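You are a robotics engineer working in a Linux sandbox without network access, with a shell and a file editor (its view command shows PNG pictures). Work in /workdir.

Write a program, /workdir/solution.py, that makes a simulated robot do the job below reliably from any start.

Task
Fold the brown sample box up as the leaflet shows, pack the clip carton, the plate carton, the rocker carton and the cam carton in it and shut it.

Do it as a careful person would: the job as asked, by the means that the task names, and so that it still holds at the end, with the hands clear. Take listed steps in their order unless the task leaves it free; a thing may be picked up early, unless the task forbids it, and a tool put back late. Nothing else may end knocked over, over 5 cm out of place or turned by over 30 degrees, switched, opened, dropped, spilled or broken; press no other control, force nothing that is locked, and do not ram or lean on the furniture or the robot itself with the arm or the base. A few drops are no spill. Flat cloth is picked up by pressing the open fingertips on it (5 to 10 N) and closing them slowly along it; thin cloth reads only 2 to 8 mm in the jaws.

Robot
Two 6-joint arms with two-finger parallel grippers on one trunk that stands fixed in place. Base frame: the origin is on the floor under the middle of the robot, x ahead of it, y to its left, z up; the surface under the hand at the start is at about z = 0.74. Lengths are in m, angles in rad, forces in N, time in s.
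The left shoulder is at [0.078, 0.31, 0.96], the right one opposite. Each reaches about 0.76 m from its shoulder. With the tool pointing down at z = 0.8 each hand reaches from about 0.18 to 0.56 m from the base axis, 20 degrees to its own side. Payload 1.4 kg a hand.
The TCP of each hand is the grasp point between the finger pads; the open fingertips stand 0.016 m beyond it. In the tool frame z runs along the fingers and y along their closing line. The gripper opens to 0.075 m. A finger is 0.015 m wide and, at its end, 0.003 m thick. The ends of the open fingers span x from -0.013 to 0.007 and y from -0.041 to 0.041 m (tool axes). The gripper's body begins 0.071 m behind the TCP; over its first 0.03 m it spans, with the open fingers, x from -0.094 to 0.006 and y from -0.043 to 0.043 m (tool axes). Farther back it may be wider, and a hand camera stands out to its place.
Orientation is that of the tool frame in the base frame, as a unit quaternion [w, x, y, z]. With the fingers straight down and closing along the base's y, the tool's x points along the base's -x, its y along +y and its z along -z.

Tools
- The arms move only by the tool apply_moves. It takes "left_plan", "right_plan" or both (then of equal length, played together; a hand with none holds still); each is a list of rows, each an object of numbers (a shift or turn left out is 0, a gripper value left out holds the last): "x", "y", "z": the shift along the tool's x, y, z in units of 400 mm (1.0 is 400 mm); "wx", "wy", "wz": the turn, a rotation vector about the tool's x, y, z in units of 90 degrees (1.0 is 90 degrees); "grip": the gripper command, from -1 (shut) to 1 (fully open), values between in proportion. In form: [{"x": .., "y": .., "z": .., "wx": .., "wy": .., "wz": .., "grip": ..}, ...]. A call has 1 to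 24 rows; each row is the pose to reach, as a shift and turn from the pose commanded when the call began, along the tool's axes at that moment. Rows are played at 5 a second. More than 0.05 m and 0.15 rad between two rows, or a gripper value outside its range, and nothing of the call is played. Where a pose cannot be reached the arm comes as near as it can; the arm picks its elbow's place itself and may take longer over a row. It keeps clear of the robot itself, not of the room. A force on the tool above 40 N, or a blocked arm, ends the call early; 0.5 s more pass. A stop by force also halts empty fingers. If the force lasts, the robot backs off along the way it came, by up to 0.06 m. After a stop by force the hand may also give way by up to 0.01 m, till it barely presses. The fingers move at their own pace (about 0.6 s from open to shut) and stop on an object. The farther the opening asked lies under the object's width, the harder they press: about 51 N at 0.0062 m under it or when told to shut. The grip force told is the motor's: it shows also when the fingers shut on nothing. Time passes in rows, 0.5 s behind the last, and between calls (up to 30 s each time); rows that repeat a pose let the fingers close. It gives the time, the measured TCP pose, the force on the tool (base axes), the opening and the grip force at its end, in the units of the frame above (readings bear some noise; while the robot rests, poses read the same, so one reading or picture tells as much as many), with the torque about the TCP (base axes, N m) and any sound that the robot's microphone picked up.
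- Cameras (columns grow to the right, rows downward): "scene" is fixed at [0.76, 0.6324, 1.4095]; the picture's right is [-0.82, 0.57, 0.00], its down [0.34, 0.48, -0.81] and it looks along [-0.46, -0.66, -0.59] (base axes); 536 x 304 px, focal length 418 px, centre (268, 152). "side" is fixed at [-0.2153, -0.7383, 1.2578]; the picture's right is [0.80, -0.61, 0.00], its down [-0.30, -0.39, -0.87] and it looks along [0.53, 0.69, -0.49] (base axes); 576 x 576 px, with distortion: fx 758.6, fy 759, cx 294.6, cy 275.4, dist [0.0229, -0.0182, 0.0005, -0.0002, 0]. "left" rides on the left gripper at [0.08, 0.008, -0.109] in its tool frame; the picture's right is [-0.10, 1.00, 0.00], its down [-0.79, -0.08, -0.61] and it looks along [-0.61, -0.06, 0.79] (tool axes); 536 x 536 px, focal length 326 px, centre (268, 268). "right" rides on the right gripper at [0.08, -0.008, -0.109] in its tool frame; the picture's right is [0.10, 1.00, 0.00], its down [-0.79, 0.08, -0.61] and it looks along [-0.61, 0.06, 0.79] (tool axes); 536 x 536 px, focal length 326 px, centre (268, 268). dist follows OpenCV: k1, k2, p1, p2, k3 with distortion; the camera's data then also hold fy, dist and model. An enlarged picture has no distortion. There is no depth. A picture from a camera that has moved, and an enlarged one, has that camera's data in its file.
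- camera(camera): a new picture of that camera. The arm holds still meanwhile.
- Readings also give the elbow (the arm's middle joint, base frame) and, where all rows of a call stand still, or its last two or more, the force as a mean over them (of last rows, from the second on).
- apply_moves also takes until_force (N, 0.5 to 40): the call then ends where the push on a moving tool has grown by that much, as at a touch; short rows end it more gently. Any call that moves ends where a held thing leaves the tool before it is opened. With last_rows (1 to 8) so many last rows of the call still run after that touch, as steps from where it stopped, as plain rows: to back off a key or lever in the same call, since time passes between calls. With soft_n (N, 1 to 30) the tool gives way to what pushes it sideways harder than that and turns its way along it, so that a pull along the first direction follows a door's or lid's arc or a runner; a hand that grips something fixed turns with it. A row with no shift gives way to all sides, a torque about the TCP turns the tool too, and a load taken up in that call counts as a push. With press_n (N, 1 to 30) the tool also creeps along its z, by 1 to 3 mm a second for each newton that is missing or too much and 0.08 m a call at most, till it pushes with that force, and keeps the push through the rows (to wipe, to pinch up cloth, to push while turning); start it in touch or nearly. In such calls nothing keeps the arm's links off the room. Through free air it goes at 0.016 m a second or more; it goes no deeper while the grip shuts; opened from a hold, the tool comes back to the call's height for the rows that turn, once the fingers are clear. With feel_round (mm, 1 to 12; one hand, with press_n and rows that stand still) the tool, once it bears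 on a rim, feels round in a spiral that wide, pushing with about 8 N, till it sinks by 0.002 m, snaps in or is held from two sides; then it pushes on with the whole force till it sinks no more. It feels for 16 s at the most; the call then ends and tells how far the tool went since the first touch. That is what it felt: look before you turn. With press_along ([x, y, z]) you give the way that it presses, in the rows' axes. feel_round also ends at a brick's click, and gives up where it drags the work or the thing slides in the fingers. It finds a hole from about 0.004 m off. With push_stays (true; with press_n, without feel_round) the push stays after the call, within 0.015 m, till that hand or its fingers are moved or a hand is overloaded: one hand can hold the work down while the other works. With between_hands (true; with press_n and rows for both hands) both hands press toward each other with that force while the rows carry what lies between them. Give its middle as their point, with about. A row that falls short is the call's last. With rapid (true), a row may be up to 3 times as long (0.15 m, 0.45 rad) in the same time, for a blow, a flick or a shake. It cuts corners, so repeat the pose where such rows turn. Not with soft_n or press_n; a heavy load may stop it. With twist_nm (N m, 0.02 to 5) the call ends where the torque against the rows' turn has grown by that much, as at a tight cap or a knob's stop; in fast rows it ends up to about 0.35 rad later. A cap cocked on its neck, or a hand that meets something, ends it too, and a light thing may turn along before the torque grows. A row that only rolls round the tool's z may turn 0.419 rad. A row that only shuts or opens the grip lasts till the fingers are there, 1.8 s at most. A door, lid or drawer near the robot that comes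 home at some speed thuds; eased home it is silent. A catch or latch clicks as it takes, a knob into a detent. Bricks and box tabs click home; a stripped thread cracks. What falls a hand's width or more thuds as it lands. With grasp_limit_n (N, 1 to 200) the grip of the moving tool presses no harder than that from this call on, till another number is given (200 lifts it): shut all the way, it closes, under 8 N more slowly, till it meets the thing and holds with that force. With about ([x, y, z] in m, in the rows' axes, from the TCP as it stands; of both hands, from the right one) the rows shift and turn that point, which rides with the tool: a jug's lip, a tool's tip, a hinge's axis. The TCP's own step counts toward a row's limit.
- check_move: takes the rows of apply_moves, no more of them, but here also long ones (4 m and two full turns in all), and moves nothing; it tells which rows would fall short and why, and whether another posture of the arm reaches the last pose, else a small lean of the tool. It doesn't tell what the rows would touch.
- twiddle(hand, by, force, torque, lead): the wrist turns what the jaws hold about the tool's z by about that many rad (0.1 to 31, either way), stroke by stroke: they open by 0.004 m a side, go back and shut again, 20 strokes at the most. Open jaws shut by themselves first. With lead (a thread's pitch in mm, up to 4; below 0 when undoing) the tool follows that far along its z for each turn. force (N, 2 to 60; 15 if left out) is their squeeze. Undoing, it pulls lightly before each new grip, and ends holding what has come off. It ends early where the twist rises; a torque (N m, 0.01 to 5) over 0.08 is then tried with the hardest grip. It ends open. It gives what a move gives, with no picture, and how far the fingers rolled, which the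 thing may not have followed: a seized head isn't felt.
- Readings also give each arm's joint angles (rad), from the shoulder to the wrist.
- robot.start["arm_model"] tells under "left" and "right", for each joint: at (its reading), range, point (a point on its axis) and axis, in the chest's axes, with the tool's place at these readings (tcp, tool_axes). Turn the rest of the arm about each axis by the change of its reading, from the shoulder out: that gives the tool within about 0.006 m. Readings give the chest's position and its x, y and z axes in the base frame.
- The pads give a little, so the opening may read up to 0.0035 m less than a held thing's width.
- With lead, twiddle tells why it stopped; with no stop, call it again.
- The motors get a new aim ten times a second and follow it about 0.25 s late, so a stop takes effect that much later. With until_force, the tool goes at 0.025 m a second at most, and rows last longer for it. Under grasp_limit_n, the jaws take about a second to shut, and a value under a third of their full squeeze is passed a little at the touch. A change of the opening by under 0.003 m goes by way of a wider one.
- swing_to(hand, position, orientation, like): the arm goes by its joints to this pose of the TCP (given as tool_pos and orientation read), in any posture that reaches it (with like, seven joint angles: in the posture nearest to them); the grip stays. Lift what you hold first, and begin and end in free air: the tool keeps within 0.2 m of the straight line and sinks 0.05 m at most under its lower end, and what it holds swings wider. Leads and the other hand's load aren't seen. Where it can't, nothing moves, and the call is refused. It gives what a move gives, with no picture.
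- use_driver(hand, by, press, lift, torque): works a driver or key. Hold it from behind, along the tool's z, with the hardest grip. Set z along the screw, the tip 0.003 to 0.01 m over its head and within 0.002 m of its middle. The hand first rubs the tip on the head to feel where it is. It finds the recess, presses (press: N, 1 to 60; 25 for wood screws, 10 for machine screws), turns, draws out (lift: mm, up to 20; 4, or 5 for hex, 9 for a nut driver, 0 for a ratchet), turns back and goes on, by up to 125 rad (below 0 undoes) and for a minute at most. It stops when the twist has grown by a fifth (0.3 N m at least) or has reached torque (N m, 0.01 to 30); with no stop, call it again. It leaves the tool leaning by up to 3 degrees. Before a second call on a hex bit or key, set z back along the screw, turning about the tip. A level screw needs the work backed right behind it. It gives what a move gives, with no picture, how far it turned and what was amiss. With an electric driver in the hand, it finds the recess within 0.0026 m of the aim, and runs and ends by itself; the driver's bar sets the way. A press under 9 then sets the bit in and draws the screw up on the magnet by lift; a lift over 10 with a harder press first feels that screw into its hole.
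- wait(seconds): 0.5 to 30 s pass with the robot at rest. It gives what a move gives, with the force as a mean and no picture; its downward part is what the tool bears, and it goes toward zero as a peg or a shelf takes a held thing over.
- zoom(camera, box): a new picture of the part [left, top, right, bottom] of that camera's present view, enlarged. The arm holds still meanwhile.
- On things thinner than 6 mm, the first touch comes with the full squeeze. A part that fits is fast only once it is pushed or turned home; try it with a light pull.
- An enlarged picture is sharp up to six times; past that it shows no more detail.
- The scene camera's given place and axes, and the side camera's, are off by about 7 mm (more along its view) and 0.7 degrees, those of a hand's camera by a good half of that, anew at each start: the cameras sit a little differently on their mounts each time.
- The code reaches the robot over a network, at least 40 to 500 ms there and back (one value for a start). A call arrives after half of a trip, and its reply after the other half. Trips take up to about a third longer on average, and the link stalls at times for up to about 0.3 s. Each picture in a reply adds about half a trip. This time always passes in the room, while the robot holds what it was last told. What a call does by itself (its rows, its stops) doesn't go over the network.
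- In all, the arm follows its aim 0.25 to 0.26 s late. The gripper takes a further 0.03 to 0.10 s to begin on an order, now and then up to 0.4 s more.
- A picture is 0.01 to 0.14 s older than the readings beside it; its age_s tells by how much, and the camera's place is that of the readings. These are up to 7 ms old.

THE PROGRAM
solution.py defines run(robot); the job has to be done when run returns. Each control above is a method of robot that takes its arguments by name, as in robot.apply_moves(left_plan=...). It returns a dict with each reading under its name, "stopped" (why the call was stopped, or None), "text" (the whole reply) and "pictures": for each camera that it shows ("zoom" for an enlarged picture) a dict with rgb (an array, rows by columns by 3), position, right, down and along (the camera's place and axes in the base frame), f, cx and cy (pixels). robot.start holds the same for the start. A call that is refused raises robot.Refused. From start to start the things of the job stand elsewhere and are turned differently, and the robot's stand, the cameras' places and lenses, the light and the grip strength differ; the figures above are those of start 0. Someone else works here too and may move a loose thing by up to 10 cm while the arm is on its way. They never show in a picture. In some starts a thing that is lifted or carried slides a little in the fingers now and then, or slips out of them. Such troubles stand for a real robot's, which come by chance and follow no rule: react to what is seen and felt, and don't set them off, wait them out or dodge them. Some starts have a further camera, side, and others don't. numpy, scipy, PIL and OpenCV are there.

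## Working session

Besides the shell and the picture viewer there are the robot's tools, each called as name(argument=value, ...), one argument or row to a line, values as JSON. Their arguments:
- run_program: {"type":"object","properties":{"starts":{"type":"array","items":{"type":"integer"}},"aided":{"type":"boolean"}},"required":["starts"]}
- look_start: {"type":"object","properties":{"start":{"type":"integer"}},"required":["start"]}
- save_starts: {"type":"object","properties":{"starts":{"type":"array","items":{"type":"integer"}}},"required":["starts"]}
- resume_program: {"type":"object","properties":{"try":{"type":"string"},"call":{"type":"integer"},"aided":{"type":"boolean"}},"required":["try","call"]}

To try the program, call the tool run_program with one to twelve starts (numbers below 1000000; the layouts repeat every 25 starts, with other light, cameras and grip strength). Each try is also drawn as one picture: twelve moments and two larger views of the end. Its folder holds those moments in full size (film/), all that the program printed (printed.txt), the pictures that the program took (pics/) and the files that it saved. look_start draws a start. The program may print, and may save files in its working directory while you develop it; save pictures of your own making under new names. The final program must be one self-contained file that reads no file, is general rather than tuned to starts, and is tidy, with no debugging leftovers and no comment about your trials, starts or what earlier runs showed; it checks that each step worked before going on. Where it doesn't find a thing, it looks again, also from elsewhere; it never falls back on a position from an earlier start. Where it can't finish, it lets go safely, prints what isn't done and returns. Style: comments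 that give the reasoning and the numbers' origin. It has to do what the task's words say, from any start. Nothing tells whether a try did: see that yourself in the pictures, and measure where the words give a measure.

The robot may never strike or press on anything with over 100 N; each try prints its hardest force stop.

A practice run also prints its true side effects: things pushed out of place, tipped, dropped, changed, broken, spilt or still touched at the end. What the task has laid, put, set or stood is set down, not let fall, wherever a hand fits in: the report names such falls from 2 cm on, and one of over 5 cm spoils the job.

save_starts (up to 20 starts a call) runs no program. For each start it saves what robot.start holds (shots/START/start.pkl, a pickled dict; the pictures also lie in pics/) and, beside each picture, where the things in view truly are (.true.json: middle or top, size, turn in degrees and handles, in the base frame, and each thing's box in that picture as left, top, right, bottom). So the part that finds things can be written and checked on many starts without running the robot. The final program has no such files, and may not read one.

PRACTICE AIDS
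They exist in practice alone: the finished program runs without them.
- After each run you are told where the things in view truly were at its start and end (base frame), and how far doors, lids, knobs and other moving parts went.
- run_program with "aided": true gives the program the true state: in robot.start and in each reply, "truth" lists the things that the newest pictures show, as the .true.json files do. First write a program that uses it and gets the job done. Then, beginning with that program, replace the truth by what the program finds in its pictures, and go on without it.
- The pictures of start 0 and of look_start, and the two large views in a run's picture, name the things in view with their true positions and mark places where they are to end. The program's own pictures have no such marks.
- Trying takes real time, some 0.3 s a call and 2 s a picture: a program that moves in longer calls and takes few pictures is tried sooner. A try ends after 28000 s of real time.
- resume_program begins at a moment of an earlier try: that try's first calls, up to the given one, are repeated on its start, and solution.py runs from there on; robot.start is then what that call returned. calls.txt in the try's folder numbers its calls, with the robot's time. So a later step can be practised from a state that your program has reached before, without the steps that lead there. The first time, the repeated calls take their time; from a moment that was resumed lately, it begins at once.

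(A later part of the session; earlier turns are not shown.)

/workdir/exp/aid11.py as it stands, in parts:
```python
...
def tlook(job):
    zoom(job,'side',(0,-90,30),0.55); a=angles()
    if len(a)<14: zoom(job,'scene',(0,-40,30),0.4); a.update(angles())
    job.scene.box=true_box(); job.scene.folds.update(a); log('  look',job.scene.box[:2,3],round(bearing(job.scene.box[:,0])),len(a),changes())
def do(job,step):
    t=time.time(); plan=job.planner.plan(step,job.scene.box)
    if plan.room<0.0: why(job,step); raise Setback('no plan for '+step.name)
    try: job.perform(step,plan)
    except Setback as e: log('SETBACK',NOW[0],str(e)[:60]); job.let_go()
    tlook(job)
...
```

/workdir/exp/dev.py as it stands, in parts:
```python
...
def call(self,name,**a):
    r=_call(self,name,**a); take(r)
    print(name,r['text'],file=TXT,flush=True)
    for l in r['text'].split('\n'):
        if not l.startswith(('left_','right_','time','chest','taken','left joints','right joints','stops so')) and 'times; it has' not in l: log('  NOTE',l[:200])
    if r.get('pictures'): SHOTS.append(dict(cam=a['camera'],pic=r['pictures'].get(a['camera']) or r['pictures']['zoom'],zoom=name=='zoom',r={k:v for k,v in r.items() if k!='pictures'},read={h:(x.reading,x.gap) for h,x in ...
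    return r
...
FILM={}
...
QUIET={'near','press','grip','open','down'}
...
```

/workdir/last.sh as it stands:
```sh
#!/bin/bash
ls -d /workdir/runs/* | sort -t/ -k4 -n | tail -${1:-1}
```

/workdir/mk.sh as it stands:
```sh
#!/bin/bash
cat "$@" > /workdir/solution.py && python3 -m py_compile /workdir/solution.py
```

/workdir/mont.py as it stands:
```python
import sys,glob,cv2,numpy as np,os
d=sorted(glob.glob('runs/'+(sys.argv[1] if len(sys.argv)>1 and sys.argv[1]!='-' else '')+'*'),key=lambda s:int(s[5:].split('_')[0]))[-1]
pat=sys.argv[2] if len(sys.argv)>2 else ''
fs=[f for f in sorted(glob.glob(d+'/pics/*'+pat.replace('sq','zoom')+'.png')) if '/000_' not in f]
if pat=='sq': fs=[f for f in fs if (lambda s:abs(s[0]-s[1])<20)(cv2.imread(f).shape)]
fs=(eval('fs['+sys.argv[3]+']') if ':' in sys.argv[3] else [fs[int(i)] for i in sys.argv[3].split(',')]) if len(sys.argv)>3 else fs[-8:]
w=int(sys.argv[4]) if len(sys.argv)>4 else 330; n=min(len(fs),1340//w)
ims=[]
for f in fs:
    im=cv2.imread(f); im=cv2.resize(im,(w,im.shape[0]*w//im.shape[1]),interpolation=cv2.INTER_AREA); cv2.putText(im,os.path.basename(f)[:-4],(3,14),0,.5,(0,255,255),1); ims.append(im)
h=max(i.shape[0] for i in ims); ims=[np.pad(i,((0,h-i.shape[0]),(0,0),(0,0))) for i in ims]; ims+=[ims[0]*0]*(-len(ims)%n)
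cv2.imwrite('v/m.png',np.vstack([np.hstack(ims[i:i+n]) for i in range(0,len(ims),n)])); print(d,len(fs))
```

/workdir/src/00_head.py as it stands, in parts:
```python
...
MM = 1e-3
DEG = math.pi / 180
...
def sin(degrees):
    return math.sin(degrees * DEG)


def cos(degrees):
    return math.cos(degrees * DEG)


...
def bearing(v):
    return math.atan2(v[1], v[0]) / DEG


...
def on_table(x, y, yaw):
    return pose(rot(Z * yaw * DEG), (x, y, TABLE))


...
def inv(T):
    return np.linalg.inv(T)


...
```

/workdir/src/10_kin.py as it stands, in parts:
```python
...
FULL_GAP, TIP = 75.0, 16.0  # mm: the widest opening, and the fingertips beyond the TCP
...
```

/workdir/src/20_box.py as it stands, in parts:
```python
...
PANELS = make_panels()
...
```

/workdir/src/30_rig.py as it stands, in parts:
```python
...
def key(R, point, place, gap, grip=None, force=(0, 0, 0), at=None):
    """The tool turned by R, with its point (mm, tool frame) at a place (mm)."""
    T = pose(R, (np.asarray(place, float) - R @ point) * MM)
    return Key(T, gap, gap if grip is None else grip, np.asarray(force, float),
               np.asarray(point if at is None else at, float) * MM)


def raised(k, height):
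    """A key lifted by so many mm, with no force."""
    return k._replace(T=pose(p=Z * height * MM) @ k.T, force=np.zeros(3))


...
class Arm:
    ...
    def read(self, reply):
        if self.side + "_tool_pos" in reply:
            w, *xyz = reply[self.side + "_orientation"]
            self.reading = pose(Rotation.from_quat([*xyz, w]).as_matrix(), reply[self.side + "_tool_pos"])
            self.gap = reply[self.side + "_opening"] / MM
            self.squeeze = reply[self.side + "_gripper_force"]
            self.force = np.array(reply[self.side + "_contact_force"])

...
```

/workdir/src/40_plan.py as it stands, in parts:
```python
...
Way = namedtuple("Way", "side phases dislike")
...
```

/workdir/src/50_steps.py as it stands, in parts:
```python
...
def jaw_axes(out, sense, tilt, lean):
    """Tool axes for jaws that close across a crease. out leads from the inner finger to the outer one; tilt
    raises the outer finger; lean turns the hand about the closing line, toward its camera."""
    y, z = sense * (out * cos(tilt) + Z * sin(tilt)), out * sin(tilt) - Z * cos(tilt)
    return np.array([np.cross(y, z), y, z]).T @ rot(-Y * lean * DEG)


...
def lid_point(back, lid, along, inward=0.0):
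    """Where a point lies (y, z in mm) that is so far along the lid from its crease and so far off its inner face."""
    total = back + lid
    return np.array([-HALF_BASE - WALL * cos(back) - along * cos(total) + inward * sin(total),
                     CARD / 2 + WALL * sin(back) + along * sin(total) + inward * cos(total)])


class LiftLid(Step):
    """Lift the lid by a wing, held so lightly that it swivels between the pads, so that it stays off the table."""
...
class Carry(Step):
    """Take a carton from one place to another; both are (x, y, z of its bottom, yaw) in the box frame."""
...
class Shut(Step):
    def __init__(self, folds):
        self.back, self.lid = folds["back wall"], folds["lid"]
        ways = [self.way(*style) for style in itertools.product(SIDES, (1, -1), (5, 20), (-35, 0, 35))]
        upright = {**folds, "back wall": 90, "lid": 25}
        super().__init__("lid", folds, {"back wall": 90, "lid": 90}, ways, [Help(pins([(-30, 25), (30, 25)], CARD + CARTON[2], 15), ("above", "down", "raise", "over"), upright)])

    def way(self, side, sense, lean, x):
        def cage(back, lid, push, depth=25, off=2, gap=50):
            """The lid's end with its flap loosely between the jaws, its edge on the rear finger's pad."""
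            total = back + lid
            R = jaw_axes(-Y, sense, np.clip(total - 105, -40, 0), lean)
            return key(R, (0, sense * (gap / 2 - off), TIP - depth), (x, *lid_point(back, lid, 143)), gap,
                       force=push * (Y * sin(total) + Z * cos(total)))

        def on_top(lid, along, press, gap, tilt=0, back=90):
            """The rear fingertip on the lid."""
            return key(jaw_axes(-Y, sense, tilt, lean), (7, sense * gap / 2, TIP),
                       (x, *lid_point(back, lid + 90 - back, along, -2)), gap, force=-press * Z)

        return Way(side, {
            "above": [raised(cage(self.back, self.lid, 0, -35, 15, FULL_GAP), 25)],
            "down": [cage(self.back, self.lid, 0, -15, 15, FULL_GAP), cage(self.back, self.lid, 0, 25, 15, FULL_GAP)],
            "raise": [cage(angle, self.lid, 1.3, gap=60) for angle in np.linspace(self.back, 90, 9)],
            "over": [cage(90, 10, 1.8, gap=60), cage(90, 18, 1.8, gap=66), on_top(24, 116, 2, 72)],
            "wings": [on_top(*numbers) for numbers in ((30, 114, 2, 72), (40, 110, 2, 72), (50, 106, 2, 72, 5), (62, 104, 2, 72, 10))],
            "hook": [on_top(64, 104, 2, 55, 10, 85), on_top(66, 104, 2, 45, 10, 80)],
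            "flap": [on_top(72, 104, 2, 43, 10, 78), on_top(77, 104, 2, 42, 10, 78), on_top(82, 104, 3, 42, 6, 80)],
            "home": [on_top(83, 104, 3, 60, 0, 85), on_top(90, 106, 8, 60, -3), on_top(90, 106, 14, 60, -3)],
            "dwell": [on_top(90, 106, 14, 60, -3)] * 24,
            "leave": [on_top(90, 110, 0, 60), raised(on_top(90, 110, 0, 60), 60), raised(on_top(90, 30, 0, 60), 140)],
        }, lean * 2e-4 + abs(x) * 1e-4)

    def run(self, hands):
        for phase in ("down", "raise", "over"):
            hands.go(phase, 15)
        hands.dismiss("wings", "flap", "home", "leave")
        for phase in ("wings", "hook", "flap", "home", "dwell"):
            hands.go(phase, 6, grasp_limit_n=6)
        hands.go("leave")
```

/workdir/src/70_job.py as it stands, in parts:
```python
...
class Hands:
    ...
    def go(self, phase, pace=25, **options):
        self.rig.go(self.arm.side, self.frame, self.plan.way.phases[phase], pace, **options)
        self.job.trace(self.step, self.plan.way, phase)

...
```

```bash
cd /workdir && awk '$2>580 && $2<635' runs/042_start11/calls.txt | tr '\n' ';'; sed -n '/585s/,$p' runs/042_start11/log.txt | head -20 | cut -c1-150
```

```text
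285 582.7 s apply_moves;286 584.6 s apply_moves;287 584.8 s zoom;288 585.0 s zoom;289 586.5 s swing_to;290 587.8 s apply_moves;291 590.5 s apply_moves;292 591.9 s apply_moves;293 593.8 s apply_moves;294 595.4 s apply_moves;295 597.1 s apply_moves;296 597.3 s zoom;297 597.5 s zoom;298 598.6 s swing_to;299 599.7 s apply_moves;300 603.0 s apply_moves;301 604.8 s apply_moves;302 606.9 s apply_moves;303 611.6 s apply_moves;304 613.5 s apply_moves;305 615.3 s apply_moves;306 615.4 s zoom;307 615.7 s zoom;308 616.7 s swing_to;309 617.8 s apply_moves;310 621.7 s apply_moves;311 623.1 s apply_moves;312 625.0 s apply_moves;313 629.9 s apply_moves;314 631.5 s apply_moves;315 633.2 s apply_moves;316 633.4 s zoom;317 633.6 s zoom;585s Pinch lid flap room 28 Rcam 180 lean 2>-90 x0 |
   lift: err [ 2.  1. -0.] gap 58/61 sq 7 F [-0. -1. 20.] box [ 0. -2.  2.] 0 0 {lid flap: 55}
   leave: err [-1.  1. -3.] gap 75/75 sq 0 F [-3.  1. -1.] box [-0.  2.  2.] 0 0 {lid flap: 24}
  look [ 0.374 -0.121] -3 10 {}
597s Pinch lid flap room 28 Rcam 180 lean 8>-180 x5 |
   lift: err [ 1. -3.  0.] gap 46/48 sq 0 F [-2.  2. 20.] box [0. 0. 2.] 0 0 {lid flap: 88}
   fold: err [ 1. -4. -0.] gap 52/53 sq 0 F [ 1.  1. 21.] box [0. 0. 2.] 0 0 {lid flap: 77}
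   leave: err [-3.  1. -2.] gap 75/75 sq 0 F [-3.  1. -0.] box [-0.  1.  2.] 0 0 {lid flap: 62}
  look [ 0.374 -0.12 ] -3 10 {}
615s Pinch lid flap room 32 Rcam 180 lean 8>-180 x5 |
   lift: err [-0.  9. -4.] gap 42/61 sq 0 F [-3. -0. 20.] box [0. 0. 2.] 0 0 {lid flap: 126}
   fold: err [ 0.  2. -0.] gap 65/66 sq 0 F [ 0.  1. 22.] box [0. 0. 2.] 0 0 {lid flap: 87}
   leave: err [-2.  0. -2.] gap 73/75 sq 0 F [-1.  1. -1.] box [0. 0. 2.] 0 0 {}
  look [ 0.374 -0.12 ] -3 10 {}
633s LiftLid back wall room 35 Rcam 90 lean 0>-180 x72 | Lcam 88 lean 22>120 x-1
   down: err [-0.  0.  3.] gap 45/45 sq 0 F [-1.  0.  1.] box [0. 0. 1.] 0 0 {}
   grip: err [-0.  0.  1.] gap 3/3 sq 13 F [-2.  0.  0.] box [0. 0. 1.] 0 0 {Llid wing: 90}
   lift: err [-1. -7. -3.] gap 3/3 sq 9 F [-0. -4. -2.] box [ 0. -1.  1.] 0 0 {back wall: 56}
   lower: err [-0.  5.  6.] gap 3/3 sq 11 F [-3.  1.  3.] box [ 0. -1.  1.] 0 0 {lid: 8}
   open: err [-0.  5.  6.] gap 45/45 sq 0 F [ 0. -0. -0.] box [ 0. -1.  1.] 0 0 {back wall: 17, Llid wing: 85}
```

```bash
cd /workdir && python3 - <<'E'
s=open('src/50_steps.py').read()
a=s.index('        def on_top(lid'); b=s.index('        }, lean * 2e-4 + abs(x) * 1e-4)')
s=s[:a]+'''        def on_top(lid, along, press, gap, tilt=0, grip=None):
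            """The rear fingertip on the lid."""
            return key(jaw_axes(-Y, sense, tilt, lean), (7, sense * gap / 2, TIP), (x, *lid_point(90, lid, along, -2)),
                       gap, grip, -press * Z)

        def roof(lid, flap, short=0):
            """The front fingertip on the flap, too."""
            ahead, inward = 39 + 22 * cos(flap) + 2 * sin(flap), 2 + 22 * sin(flap) - 2 * cos(flap)
            gap = math.hypot(ahead, inward)
            return on_top(lid, 104, 1.5, gap, math.atan2(inward, ahead) / DEG + lid - 90, gap - short)

        return Way(side, {
            "above": [raised(cage(self.back, self.lid, 0, -45, 15, FULL_GAP), 25)],
            "down": [cage(self.back, self.lid, 0, -25, 15, FULL_GAP), cage(self.back, self.lid, 0, 25, 15, FULL_GAP)],
            "raise": [cage(angle, self.lid, 1.3, gap=60) for angle in np.linspace(self.back, 90, 9)],
            "over": [cage(90, 10, 1.8, gap=60), cage(90, 18, 1.8, gap=66), on_top(24, 116, 2, 75)],
            "wings": [on_top(*numbers) for numbers in ((30, 114, 2, 75), (40, 110, 2, 75), (50, 106, 2, 75, -5), (62, 104, 2, 75, -14))],
            "hook": [on_top(62, 104, 2, 54, -14)] + [roof(62, flap) for flap in np.linspace(self.flap, 105, 6)] + [roof(62, 105)] * 3,
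            "flap": [roof(lid, 105) for lid in (68, 73, 77, 81, 81)],
            "home": [on_top(82, 104, 3, 60, 0), on_top(90, 106, 8, 60, -3), on_top(90, 106, 14, 60, -3)],
            "dwell": [on_top(90, 106, 14, 60, -3)] * 5,
            "leave": [on_top(90, 110, 0, 60), raised(on_top(90, 110, 0, 60), 60), raised(on_top(90, 30, 0, 60), 140)],
'''+s[b:]
s=s.replace('self.back, self.lid = folds["back wall"], folds["lid"]','self.back, self.lid, self.flap = folds["back wall"], folds["lid"], folds["lid flap"]')
s=s.replace('hands.go(phase, 6, grasp_limit_n=6)','hands.go(phase, 6, grasp_limit_n=15)')
open('src/50_steps.py','w').write(s)
E
cat > exp/e14.py <<'E'
def main(job):
    f=job.scene.folds; f.update({n:90 for n in PANELS if n not in('lid','base','back wall')}); f['lid flap']=62
    do(job,LiftLid(dict(f)))
    C={'cam':(.393,.101,-72),'rocker':(.296,.133,-175),'clip':(.424,.205,-6),'plate':(.568,.138,155)}
    QUIET.update(['leave','lift','lower'])
    for (n,c),t in zip(C.items(),((-30,-32),(30,-32),(30,22),(-30,22))):
        T=inv(job.scene.box)@on_table(*c); do(job,Carry(dict(f),n,(*T[:3,3]/MM,bearing(T[:,0])),(*t,3,0)))
    QUIET.clear()
    for p in ('wings','hook','flap','home','leave'): FILM[p]=('scene',(0,0,50),0.2)
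    do(job,Shut(dict(f)))
    job.rig.call('wait',seconds=30); tlook(job)
E
./mk.sh src/*.py exp/dev.py exp/aid11.py exp/e14.py
```

```text
(no output)
```

resume_program(
  try="042_start11",
  call=307,
  aided=true,
)

```text
start 11: the program ran to its end; ended at 810 s after 92 calls; force stops 1, the hardest at 40 N; side effects: sample box flap is still touched; picture: runs/050_start11/film.png
truly, at the start (base frame, m): brown sample box middle [0.326, -0.135, 0.741], turned 179.0 degrees; clip carton middle [0.424, 0.205, 0.75], turned -6.0 degrees; brown sample box inside top [0.326, -0.136, 0.743], turned 179.0 degrees; plate carton middle [0.568, 0.138, 0.75], turned 155.0 degrees; rocker carton middle [0.296, 0.133, 0.75], turned -175.0 degrees; cam carton middle [0.393, 0.101, 0.75], turned -72.0 degrees; brown sample box right front ear middle [0.228, -0.032, 0.741], turned to -0.0 degrees (shut 90.0, open 0.0); rocker middle [0.405, 0.303, 0.747], turned -84.0 degrees; brown sample box front wall middle [0.327, -0.035, 0.741], turned to -0.0 degrees (shut 90.0, open 0.0); brown sample box wall top middle [0.328, -0.01, 0.741], turned to -0.0 degrees (shut 90.0, open 0.0); dimmer knob middle [0.33, 0.35, 0.747], turned -90.0 degrees; brown sample box right side middle [0.227, -0.134, 0.741], turned to 0.0 degrees (shut 90.0, open 0.0); brown sample box inner wall middle [0.328, 0.016, 0.741], turned to 0.0 degrees (shut 90.0, open 0.0); rocker middle [0.405, 0.359, 0.747], turned -94.0 degrees; lamp lens middle [0.33, 0.41, 0.746], turned -90.0 degrees; rocker middle [0.405, 0.415, 0.747], turned -87.0 degrees
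truly, at the end (base frame, m): brown sample box middle [0.374, -0.121, 0.741], turned 176.0 degrees; clip carton middle [0.402, -0.099, 0.753], turned -4.0 degrees; brown sample box inside top [0.374, -0.122, 0.743], turned 176.0 degrees; plate carton middle [0.341, -0.094, 0.753], turned 176.0 degrees; rocker carton middle [0.401, -0.16, 0.753], turned 176.0 degrees; cam carton middle [0.337, -0.149, 0.753], turned 177.0 degrees; brown sample box lid flap middle [0.371, -0.165, 0.927], turned to 24.8 degrees (shut 90.0, open 0.0); brown sample box right lid wing middle [0.297, -0.178, 0.843], turned to 86.9 degrees (shut 90.0, open 0.0); brown sample box lid middle [0.369, -0.2, 0.846], turned to 54.1 degrees (shut 90.0, open 0.0); brown sample box left lid wing middle [0.443, -0.188, 0.843], turned to 85.1 degrees (shut 90.0, open 0.0); brown sample box wall top middle [0.379, -0.047, 0.787], turned to 76.8 degrees (shut 90.0, open 0.0); brown sample box right side middle [0.297, -0.115, 0.764], turned to 88.8 degrees (shut 90.0, open 0.0); brown sample box right back ear middle [0.318, -0.191, 0.764], turned to 88.3 degrees (shut 90.0, open 0.0); brown sample box inner wall middle [0.379, -0.051, 0.766], turned to 102.1 degrees (shut 90.0, open 0.0); brown sample box back wall middle [0.368, -0.21, 0.76], turned to 54.7 degrees (shut 90.0, open 0.0); brown sample box right front ear middle [0.331, -0.044, 0.765], turned to 89.6 degrees (shut 90.0, open 0.0)
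truly, parts that move: brown sample box right front ear turns from 90 (shut) to 0 (open) degrees: -0 at the start, -0 to 90.7 on the way, 89.6 at the end; brown sample box front wall turns from 90 (shut) to 0 (open) degrees: -0 at the start, -0 to 90.5 on the way, 89.5 at the end; brown sample box wall top turns from 90 (shut) to 0 (open) degrees: -0 at the start, -0 to 77.7 on the way, 76.8 at the end; brown sample box right side turns from 90 (shut) to 0 (open) degrees: 0 at the start, 0 to 88.9 on the way, 88.8 at the end; brown sample box inner wall turns from 90 (shut) to 0 (open) degrees: 0 at the start, 0 to 102.1 on the way, 102.1 at the end; brown sample box left side turns from 90 (shut) to 0 (open) degrees: 88.8 at the start, 88.5 to 88.9 on the way, 88.9 at the end; brown sample box left back ear turns from 90 (shut) to 0 (open) degrees: 84.5 at the start, 84 to 90.1 on the way, 90.1 at the end; brown sample box right back ear turns from 90 (shut) to 0 (open) degrees: 90.5 at the start, 88.3 to 90.5 on the way, 88.3 at the end
```

```bash
cd /workdir && cat $(./last.sh)/log.txt; python3 mont.py - zoom -9:
```

```text
  look [ 0.374 -0.12 ] -3 10 {lid flap: 62, Llid wing: 85, Rlid wing: 86, Lback ear: 84, Rback ear: 90, wall top: 77, Rfront ear: 90, Lside: 89}
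616s LiftLid back wall room 23 Rcam 90 lean 0>-180 x72 | Lcam 44 lean 18>90 x-33
   lift: err [ -1. -19.  -5.] gap 3/3 sq 9 F [ 0. -6. -4.] box [0. 0. 2.] 0 0 {lid: -9, Llid wing: 89, back wall: 63, inner wall: 102, front wall: 90, Rside: 89}
   lower: err [-0.  5.  6.] gap 3/3 sq 10 F [1. 1. 2.] box [0. 0. 1.] 0 0 {lid: 6}
   leave: err [-2.  2. -4.] gap 45/45 sq 0 F [ 2. -0. -1.] box [0. 0. 1.] 0 0 {lid: -1, Llid wing: 85}
  look [ 0.374 -0.12 ] -3 11 {Lfront ear: 90}
654s Carry cam room 17 Rcam -69 lean 15>-69 x8 |
  look [ 0.374 -0.12 ] -3 11 {back wall: 23}
676s Carry rocker room 57 Rcam -82 lean 15>-82 x-91 |
  look [ 0.374 -0.12 ] -3 11 {}
698s Carry clip room 41 Lcam 177 lean 30>177 x28 |
  look [ 0.374 -0.12 ] -3 11 {}
718s Carry plate room 20 Lcam 158 lean 30>158 x176 |
  look [ 0.374 -0.119] -3 11 {}
735s Shut lid room 16 Rcam 167 lean 44>-120 x-49 | Lcam 180 lean 32>90 x30
   down: err [ 1. -2.  1.] gap 75/75 sq 0 F [-3.  0.  1.] box [0. 0. 1.] 0 0 {}
   raise: err [-0.  1. -1.] gap 60/60 sq 0 F [ 2.  0. -1.] box [0. 0. 1.] 0 0 {lid: 9, Lback ear: 89}
   over: err [-0. -7. -1.] gap 75/75 sq 0 F [ 0. -1.  1.] box [0. 0. 1.] 0 0 {lid: 20}
   wings: err [-1. -2. -2.] gap 75/75 sq 0 F [-1. -0.  1.] box [0. 0. 1.] -1 0 {lid: 61}
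   hook: err [ 1.  7. -0.] gap 43/43 sq 0 F [-0. -1.  1.] box [0. 0. 1.] -1 0 {lid flap: 79, lid: 64}
   flap: err [ 3.  7. 11.] gap 44/43 sq 5 F [0. 4. 6.] box [0. 0. 1.] -1 0 {lid flap: 82, lid: 75, Llid wing: 87}
   home: err [-1. -2.  1.] gap 60/60 sq 0 F [ 1.  3. 14.] box [ 0. -2.  1.] -1 0 {lid flap: -1, lid: 89}
   dwell: err [-1. -2.  1.] gap 60/60 sq 0 F [-0.  1. 15.] box [ 0. -2.  1.] -1 0 {}
   leave: err [-1. -1. -3.] gap 60/60 sq 0 F [ 0.  1. -1.] box [ 0. -2.  1.] -1 0 {lid flap: 25, lid: 54, Llid wing: 85, back wall: 55, Rback ear: 88}
  look [ 0.374 -0.121] -4 10 {}
  look [ 0.374 -0.121] -4 10 {}
runs/050_start11 9
```

View /workdir/v/m.png

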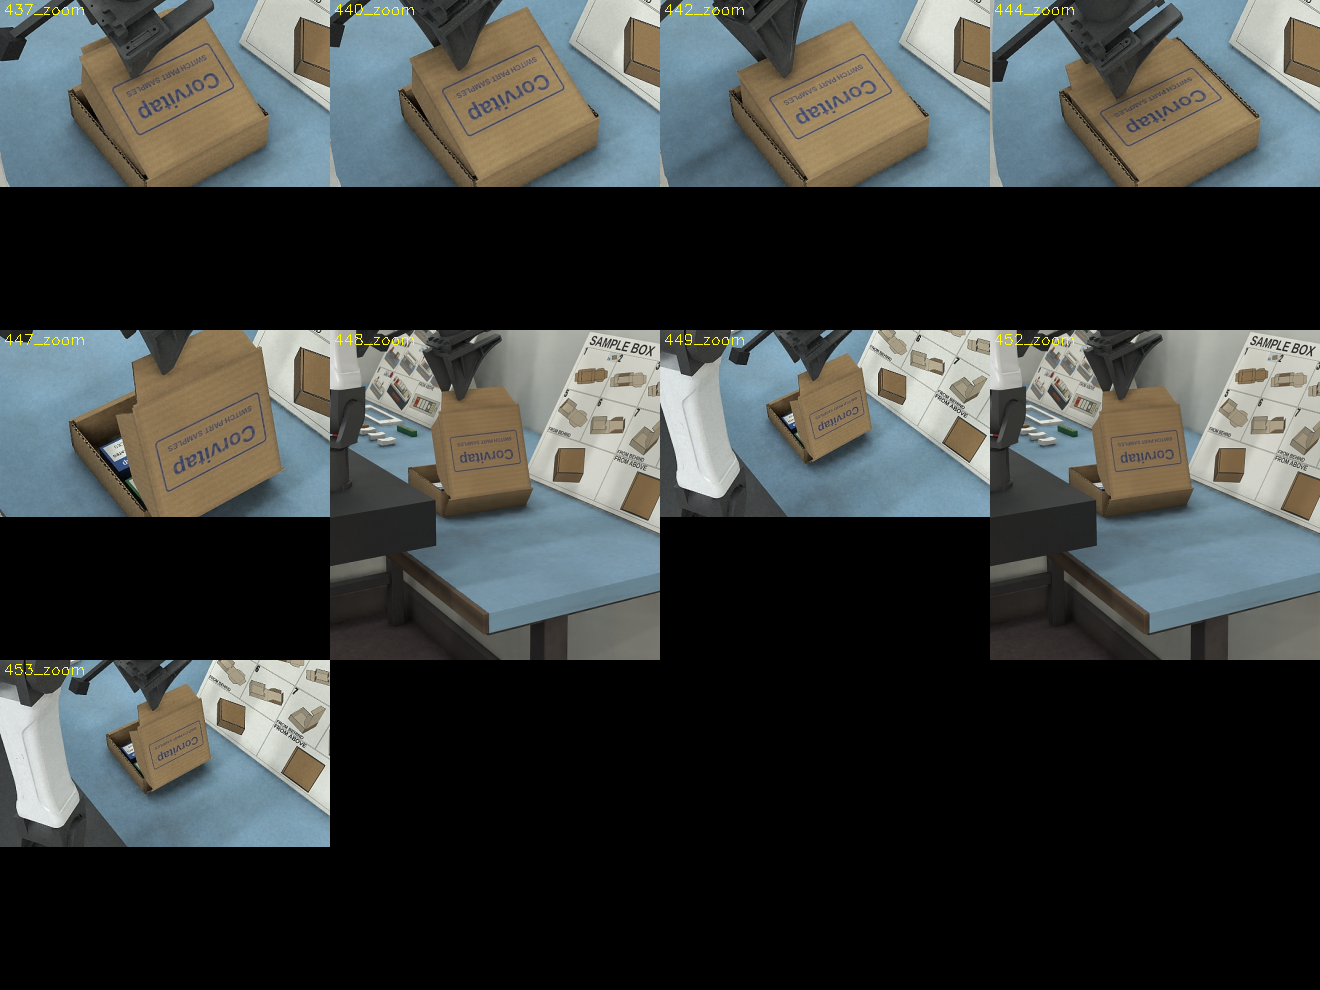

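```bash
cd /workdir && awk '$2>730 && $2<740' runs/050_start11/calls.txt | tr '\n' ';'; python3 - <<'E'
s=open('src/50_steps.py').read()
a=s.index('        def on_top(lid'); b=s.index('        }, lean * 2e-4 + abs(x) * 1e-4)')
s=s[:a]+'''        def on_top(lid, along, press, gap, tilt=0, pull=0):
            """The rear fingertip on the lid."""
            return key(jaw_axes(-Y, sense, tilt, lean), (7, sense * gap / 2, TIP), (x, *lid_point(90, lid, along, -2)),
                       gap, force=-press * Z - pull * Y)

        def roof(lid, flap, reach=30, press=1.5):
            """The front fingertip on the flap, too."""
            ahead, inward = 34 + reach * cos(flap) + 2 * sin(flap), 2 + reach * sin(flap) - 2 * cos(flap)
            return on_top(lid, 109, press, math.hypot(ahead, inward), math.atan2(inward, ahead) / DEG + lid - 90, 1.2)

        return Way(side, {
            "above": [raised(cage(self.back, self.lid, 0, -45, 15, FULL_GAP), 25)],
            "down": [cage(self.back, self.lid, 0, -25, 15, FULL_GAP), cage(self.back, self.lid, 0, 25, 15, FULL_GAP)],
            "raise": [cage(angle, self.lid, 1.3, gap=60) for angle in np.linspace(self.back, 90, 9)],
            "over": [cage(90, 10, 1.8, gap=60), cage(90, 18, 1.8, gap=66), on_top(24, 116, 2, 75)],
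            "wings": [on_top(lid, along, 2, 75) for lid, along in ((30, 114), (40, 112), (50, 110), (62, 109))],
            "hook": [roof(62, flap) for flap in np.linspace(self.flap, 115, 7)] + [roof(62, 115)] * 3,
            "flap": [roof(lid, 115) for lid in (68, 73, 76)],
            "enter": [roof(79, 108, 24, 4), roof(82, 102, 17, 6), roof(84, 100, 12, 6)],
            "home": [on_top(85, 109, 5, 60, 0), on_top(90, 109, 8, 60, -3), on_top(90, 109, 14, 60, -3)],
            "dwell": [on_top(90, 109, 14, 60, -3)] * 5,
            "leave": [on_top(90, 110, 0, 60), raised(on_top(90, 110, 0, 60), 60), raised(on_top(90, 30, 0, 60), 160)],
'''+s[b:]
s=s.replace('"flap", "home", "dwell"):','"flap", "enter", "home", "dwell"):')
open('src/50_steps.py','w').write(s)
E
cat > exp/e12.py <<'E'
def main(job):
    f=job.scene.folds; f.update({n:90 for n in PANELS if n not in('lid','base','back wall')}); f['lid flap']=62
    QUIET.clear()
    for p in ('hook','flap','enter','home','leave'): FILM[p]=('scene',(0,0,50),0.2)
    do(job,Shut(dict(f)))
    job.rig.call('wait',seconds=30); tlook(job)
E
./mk.sh src/*.py exp/dev.py exp/aid11.py exp/e12.py
```

```text
368 732.0 s apply_moves;369 733.4 s apply_moves;370 735.0 s apply_moves;371 735.2 s zoom;372 735.4 s zoom;373 739.1 s apply_moves;
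```

resume_program(
  try="050_start11",
  call=372,
  aided=true,
)

```text
start 11: the program ran to its end; ended at 801 s after 24 calls; force stops 0; side effects: sample box lid is still touched; sample box flap is still touched; picture: runs/051_start11/film.png
truly, at the start (base frame, m): brown sample box middle [0.326, -0.135, 0.741], turned 179.0 degrees; clip carton middle [0.424, 0.205, 0.75], turned -6.0 degrees; brown sample box inside top [0.326, -0.136, 0.743], turned 179.0 degrees; plate carton middle [0.568, 0.138, 0.75], turned 155.0 degrees; rocker carton middle [0.296, 0.133, 0.75], turned -175.0 degrees; cam carton middle [0.393, 0.101, 0.75], turned -72.0 degrees; brown sample box right front ear middle [0.228, -0.032, 0.741], turned to -0.0 degrees (shut 90.0, open 0.0); rocker middle [0.405, 0.303, 0.747], turned -84.0 degrees; brown sample box front wall middle [0.327, -0.035, 0.741], turned to -0.0 degrees (shut 90.0, open 0.0); brown sample box wall top middle [0.328, -0.01, 0.741], turned to -0.0 degrees (shut 90.0, open 0.0); dimmer knob middle [0.33, 0.35, 0.747], turned -90.0 degrees; brown sample box right side middle [0.227, -0.134, 0.741], turned to 0.0 degrees (shut 90.0, open 0.0); brown sample box inner wall middle [0.328, 0.016, 0.741], turned to 0.0 degrees (shut 90.0, open 0.0); rocker middle [0.405, 0.359, 0.747], turned -94.0 degrees; lamp lens middle [0.33, 0.41, 0.746], turned -90.0 degrees; rocker middle [0.405, 0.415, 0.747], turned -87.0 degrees
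truly, at the end (base frame, m): brown sample box middle [0.375, -0.121, 0.741], turned 176.0 degrees; clip carton middle [0.402, -0.1, 0.753], turned -4.0 degrees; plate carton middle [0.342, -0.095, 0.753], turned 176.0 degrees; rocker carton middle [0.402, -0.161, 0.753], turned 176.0 degrees; cam carton middle [0.337, -0.15, 0.753], turned 178.0 degrees; brown sample box lid flap middle [0.378, -0.07, 0.833], turned to 115.5 degrees (shut 90.0, open 0.0); brown sample box right lid wing middle [0.301, -0.119, 0.805], turned to 86.4 degrees (shut 90.0, open 0.0); brown sample box lid middle [0.374, -0.134, 0.819], turned to 63.5 degrees (shut 90.0, open 0.0); brown sample box wall top middle [0.379, -0.048, 0.787], turned to 77.3 degrees (shut 90.0, open 0.0); brown sample box right front ear middle [0.331, -0.045, 0.765], turned to 89.6 degrees (shut 90.0, open 0.0); brown sample box inner wall middle [0.379, -0.052, 0.766], turned to 101.6 degrees (shut 90.0, open 0.0); brown sample box front wall middle [0.379, -0.045, 0.764], turned to 89.5 degrees (shut 90.0, open 0.0); brown sample box right side middle [0.298, -0.117, 0.764], turned to 88.5 degrees (shut 90.0, open 0.0); brown sample box right back ear middle [0.318, -0.191, 0.765], turned to 90.0 degrees (shut 90.0, open 0.0); brown sample box left side middle [0.451, -0.126, 0.764], turned to 88.5 degrees (shut 90.0, open 0.0); brown sample box back wall middle [0.37, -0.198, 0.764], turned to 89.6 degrees (shut 90.0, open 0.0)
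truly, parts that move: brown sample box right front ear turns from 90 (shut) to 0 (open) degrees: -0 at the start, -0 to 89.6 on the way, 89.6 at the end; brown sample box front wall turns from 90 (shut) to 0 (open) degrees: -0 at the start, -0 to 89.5 on the way, 89.5 at the end; brown sample box wall top turns from 90 (shut) to 0 (open) degrees: -0 at the start, -0 to 77.4 on the way, 77.3 at the end; brown sample box right side turns from 90 (shut) to 0 (open) degrees: 0 at the start, 0 to 88.6 on the way, 88.5 at the end; brown sample box inner wall turns from 90 (shut) to 0 (open) degrees: 0 at the start, 0 to 101.6 on the way, 101.6 at the end; brown sample box lid flap turns from 90 (shut) to 0 (open) degrees: 62.4 at the start, 61.2 to 121 on the way, 115.5 at the end; brown sample box lid turns from 90 (shut) to 0 (open) degrees: 0 at the start, -9.1 to 64 on the way, 63.5 at the end; brown sample box left lid wing turns from 90 (shut) to 0 (open) degrees: 85.1 at the start, 85.1 to 89.8 on the way, 86.3 at the end
```

```bash
cd /workdir && cat $(./last.sh)/log.txt; python3 mont.py - zoom -9:-1
```

```text
  look [ 0.374 -0.119] -3 12 {wall top: 77, Rside: 88, inner wall: 102, front wall: 90, Rback ear: 90, Lside: 88, lid flap: 61, Lback ear: 85, back wall: 23, Rlid wing: 86, Lfront ear: 90}
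735s Shut lid room 16 Rcam 167 lean 44>-120 x-49 | Lcam 180 lean 32>90 x30
   down: err [ 1. -3.  2.] gap 75/75 sq 0 F [ 0. -1.  2.] box [0. 0. 1.] 0 0 {Llid wing: 85}
   raise: err [-1.  1. -1.] gap 60/60 sq 0 F [-3. -2. -1.] box [0. 0. 1.] 0 0 {Lback ear: 89, back wall: 85, lid: 9}
   over: err [ 1. -5.  1.] gap 75/75 sq 0 F [-2. -5.  0.] box [0. 0. 1.] 0 0 {back wall: 91, lid: 20}
   wings: err [-3. -5. -1.] gap 75/75 sq 0 F [1. 1. 2.] box [-0.  1.  1.] -1 0 {lid: 60}
   hook: err [-1. -5.  2.] gap 37/38 sq 3 F [1. 2. 1.] box [-0.  1.  1.] -1 0 {lid flap: 121, back wall: 89}
  NOTE stopped in row 4 (Rhand): the held thing Lthe tool; the commanded pose is now the measured one
SETBACK 769.7 stopped in row 4 (Rhand): the held thing Lthe tool;
  look [ 0.375 -0.121] -4 11 {lid flap: 119, lid: 63}
  look [ 0.375 -0.121] -4 11 {lid flap: 116}
runs/051_start11 7
```

View /workdir/v/m.png

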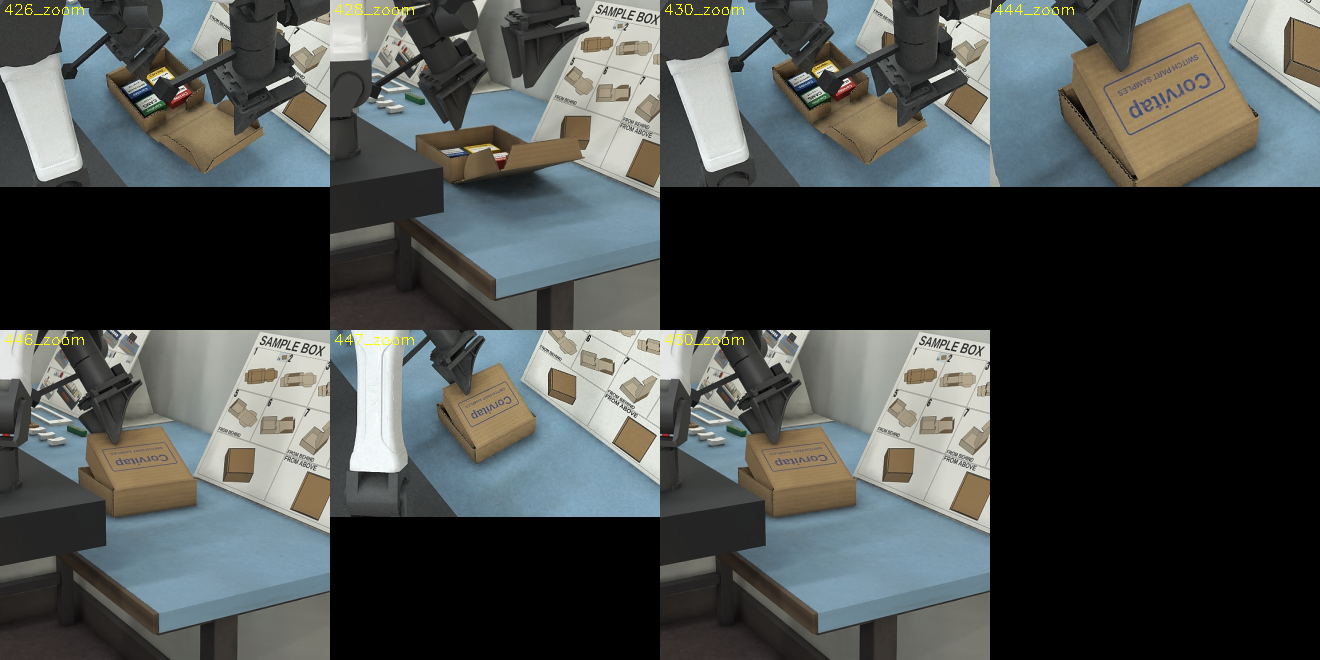

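```bash
cd /workdir && python3 - <<'E'
s=open('src/50_steps.py').read()
a=s.index('            "hook": [roof'); b=s.index('            "home": [on_top')
s=s[:a]+'''            "flap": [roof(62, flap) for flap in np.linspace(self.flap, 108, 7)]
            + [roof(lid, 108) for lid in (62, 62, 66, 70, 73, 76)]
            + [roof(79, 104, 24, 4), roof(82, 100, 17, 6), roof(84, 98, 12, 6), on_top(85, 109, 5, 60, 0)],
'''+s[b:]
s=s.replace('''        for phase in ("wings", "hook", "flap", "enter", "home", "dwell"):
            hands.go(phase, 6, grasp_limit_n=15)''','''        hands.go("wings", 6, grasp_limit_n=15)
        hands.go("flap")
        hands.go("home", 6)
        hands.go("dwell")''').replace('"home": [on_top(85, 109, 5, 60, 0), ','"home": [')
open('src/50_steps.py','w').write(s)
E
./mk.sh src/*.py exp/dev.py exp/aid11.py exp/e12.py
```

```text
(no output)
```

resume_program(
  try="050_start11",
  call=372,
  aided=true,
)

```text
start 11: the program ran to its end; ended at 809 s after 28 calls; force stops 0; side effects: none; picture: runs/052_start11/film.png
truly, at the start (base frame, m): brown sample box middle [0.326, -0.135, 0.741], turned 179.0 degrees; clip carton middle [0.424, 0.205, 0.75], turned -6.0 degrees; brown sample box inside top [0.326, -0.136, 0.743], turned 179.0 degrees; plate carton middle [0.568, 0.138, 0.75], turned 155.0 degrees; rocker carton middle [0.296, 0.133, 0.75], turned -175.0 degrees; cam carton middle [0.393, 0.101, 0.75], turned -72.0 degrees; brown sample box right front ear middle [0.228, -0.032, 0.741], turned to -0.0 degrees (shut 90.0, open 0.0); rocker middle [0.405, 0.303, 0.747], turned -84.0 degrees; brown sample box front wall middle [0.327, -0.035, 0.741], turned to -0.0 degrees (shut 90.0, open 0.0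); brown sample box wall top middle [0.328, -0.01, 0.741], turned to -0.0 degrees (shut 90.0, open 0.0); dimmer knob middle [0.33, 0.35, 0.747], turned -90.0 degrees; brown sample box right side middle [0.227, -0.134, 0.741], turned to 0.0 degrees (shut 90.0, open 0.0); brown sample box inner wall middle [0.328, 0.016, 0.741], turned to 0.0 degrees (shut 90.0, open 0.0); rocker middle [0.405, 0.359, 0.747], turned -94.0 degrees; lamp lens middle [0.33, 0.41, 0.746], turned -90.0 degrees; rocker middle [0.405, 0.415, 0.747], turned -87.0 degrees
truly, at the end (base frame, m): brown sample box middle [0.371, -0.104, 0.741], turned 174.0 degrees; clip carton middle [0.4, -0.084, 0.753], turned -6.0 degrees; brown sample box inside top [0.371, -0.105, 0.743], turned 174.0 degrees; plate carton middle [0.339, -0.078, 0.753], turned 175.0 degrees; rocker carton middle [0.397, -0.144, 0.753], turned 175.0 degrees; cam carton middle [0.332, -0.132, 0.753], turned 176.0 degrees; brown sample box lid middle [0.37, -0.111, 0.783], turned to 95.2 degrees (shut 90.0, open 0.0); brown sample box right lid wing middle [0.298, -0.101, 0.766], turned to 87.6 degrees (shut 90.0, open 0.0); brown sample box right back ear middle [0.312, -0.171, 0.764], turned to 89.6 degrees (shut 90.0, open 0.0); brown sample box back wall middle [0.363, -0.181, 0.764], turned to 87.4 degrees (shut 90.0, open 0.0); brown sample box wall top middle [0.378, -0.03, 0.787], turned to 77.4 degrees (shut 90.0, open 0.0); brown sample box right side middle [0.295, -0.096, 0.764], turned to 89.7 degrees (shut 90.0, open 0.0); brown sample box left back ear middle [0.414, -0.182, 0.764], turned to 89.6 degrees (shut 90.0, open 0.0); brown sample box left lid wing middle [0.443, -0.116, 0.766], turned to 87.6 degrees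 (shut 90.0, open 0.0); brown sample box inner wall middle [0.378, -0.034, 0.766], turned to 101.5 degrees (shut 90.0, open 0.0); brown sample box lid flap middle [0.377, -0.039, 0.762], turned to 84.4 degrees (shut 90.0, open 0.0)
truly, parts that move: brown sample box right front ear turns from 90 (shut) to 0 (open) degrees: -0 at the start, -0 to 89.6 on the way, 89.6 at the end; brown sample box front wall turns from 90 (shut) to 0 (open) degrees: -0 at the start, -0 to 89.5 on the way, 89.5 at the end; brown sample box wall top turns from 90 (shut) to 0 (open) degrees: -0 at the start, -0 to 77.4 on the way, 77.4 at the end; brown sample box right side turns from 90 (shut) to 0 (open) degrees: 0 at the start, 0 to 89.7 on the way, 89.7 at the end; brown sample box inner wall turns from 90 (shut) to 0 (open) degrees: 0 at the start, 0 to 101.5 on the way, 101.5 at the end; brown sample box right back ear turns from 90 (shut) to 0 (open) degrees: 90 at the start, 89.5 to 90.1 on the way, 89.6 at the end; brown sample box left side turns from 90 (shut) to 0 (open) degrees: 88.5 at the start, 88.5 to 88.5 on the way, 88.5 at the end; brown sample box lid flap turns from 90 (shut) to 0 (open) degrees: 61.2 at the start, 61.2 to 88.2 on the way, 84.4 at the end
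```

```bash
cd /workdir && cat $(./last.sh)/log.txt; python3 mont.py - zoom -9:-1
```

```text
  look [ 0.374 -0.119] -3 11 {wall top: 77, Rside: 88, Rfront ear: 90, inner wall: 102, front wall: 90, Rback ear: 90, Lside: 88, lid flap: 61, Lback ear: 85, back wall: 23, Lfront ear: 90}
735s Shut lid room 16 Rcam 167 lean 44>-120 x-49 | Lcam 180 lean 32>90 x30
   down: err [ 1. -3.  1.] gap 75/75 sq 0 F [-0. -1.  1.] box [0. 0. 1.] 0 0 {Rlid wing: 86}
   raise: err [-0.  1. -0.] gap 60/60 sq 0 F [-3. -1. -0.] box [0. 0. 1.] 0 0 {Lback ear: 89, lid: 9}
   over: err [ 0. -6. -1.] gap 75/75 sq 0 F [-2. -3.  0.] box [0. 0. 1.] 0 0 {lid: 20, Llid wing: 85}
   wings: err [-3. -6. -2.] gap 75/75 sq 0 F [-0. -2.  1.] box [1. 0. 1.] -1 0 {lid: 59}
   flap: err [ -6. -15.  -8.] gap 60/60 sq 0 F [3. 1. 2.] box [-2.  9.  1.] -1 0 {lid flap: 88, lid: 91, Llid wing: 87}
   home: err [ -8. -15.  -6.] gap 59/60 sq 0 F [ 1. -2. 12.] box [-2.  9.  1.] -1 0 {Rside: 90, lid flap: 84, Rlid wing: 88, lid: 95}
   dwell: err [ -8. -15.  -6.] gap 59/60 sq 0 F [ 0. -2. 12.] box [-3. 10.  1.] -1 0 {}
   leave: err [-1.  1. -3.] gap 60/60 sq 0 F [-1. -1. -2.] box [-4. 15.  1.] -3 0 {back wall: 87}
  look [ 0.371 -0.104] -6 10 {}
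  look [ 0.371 -0.104] -6 10 {}
runs/052_start11 8
```

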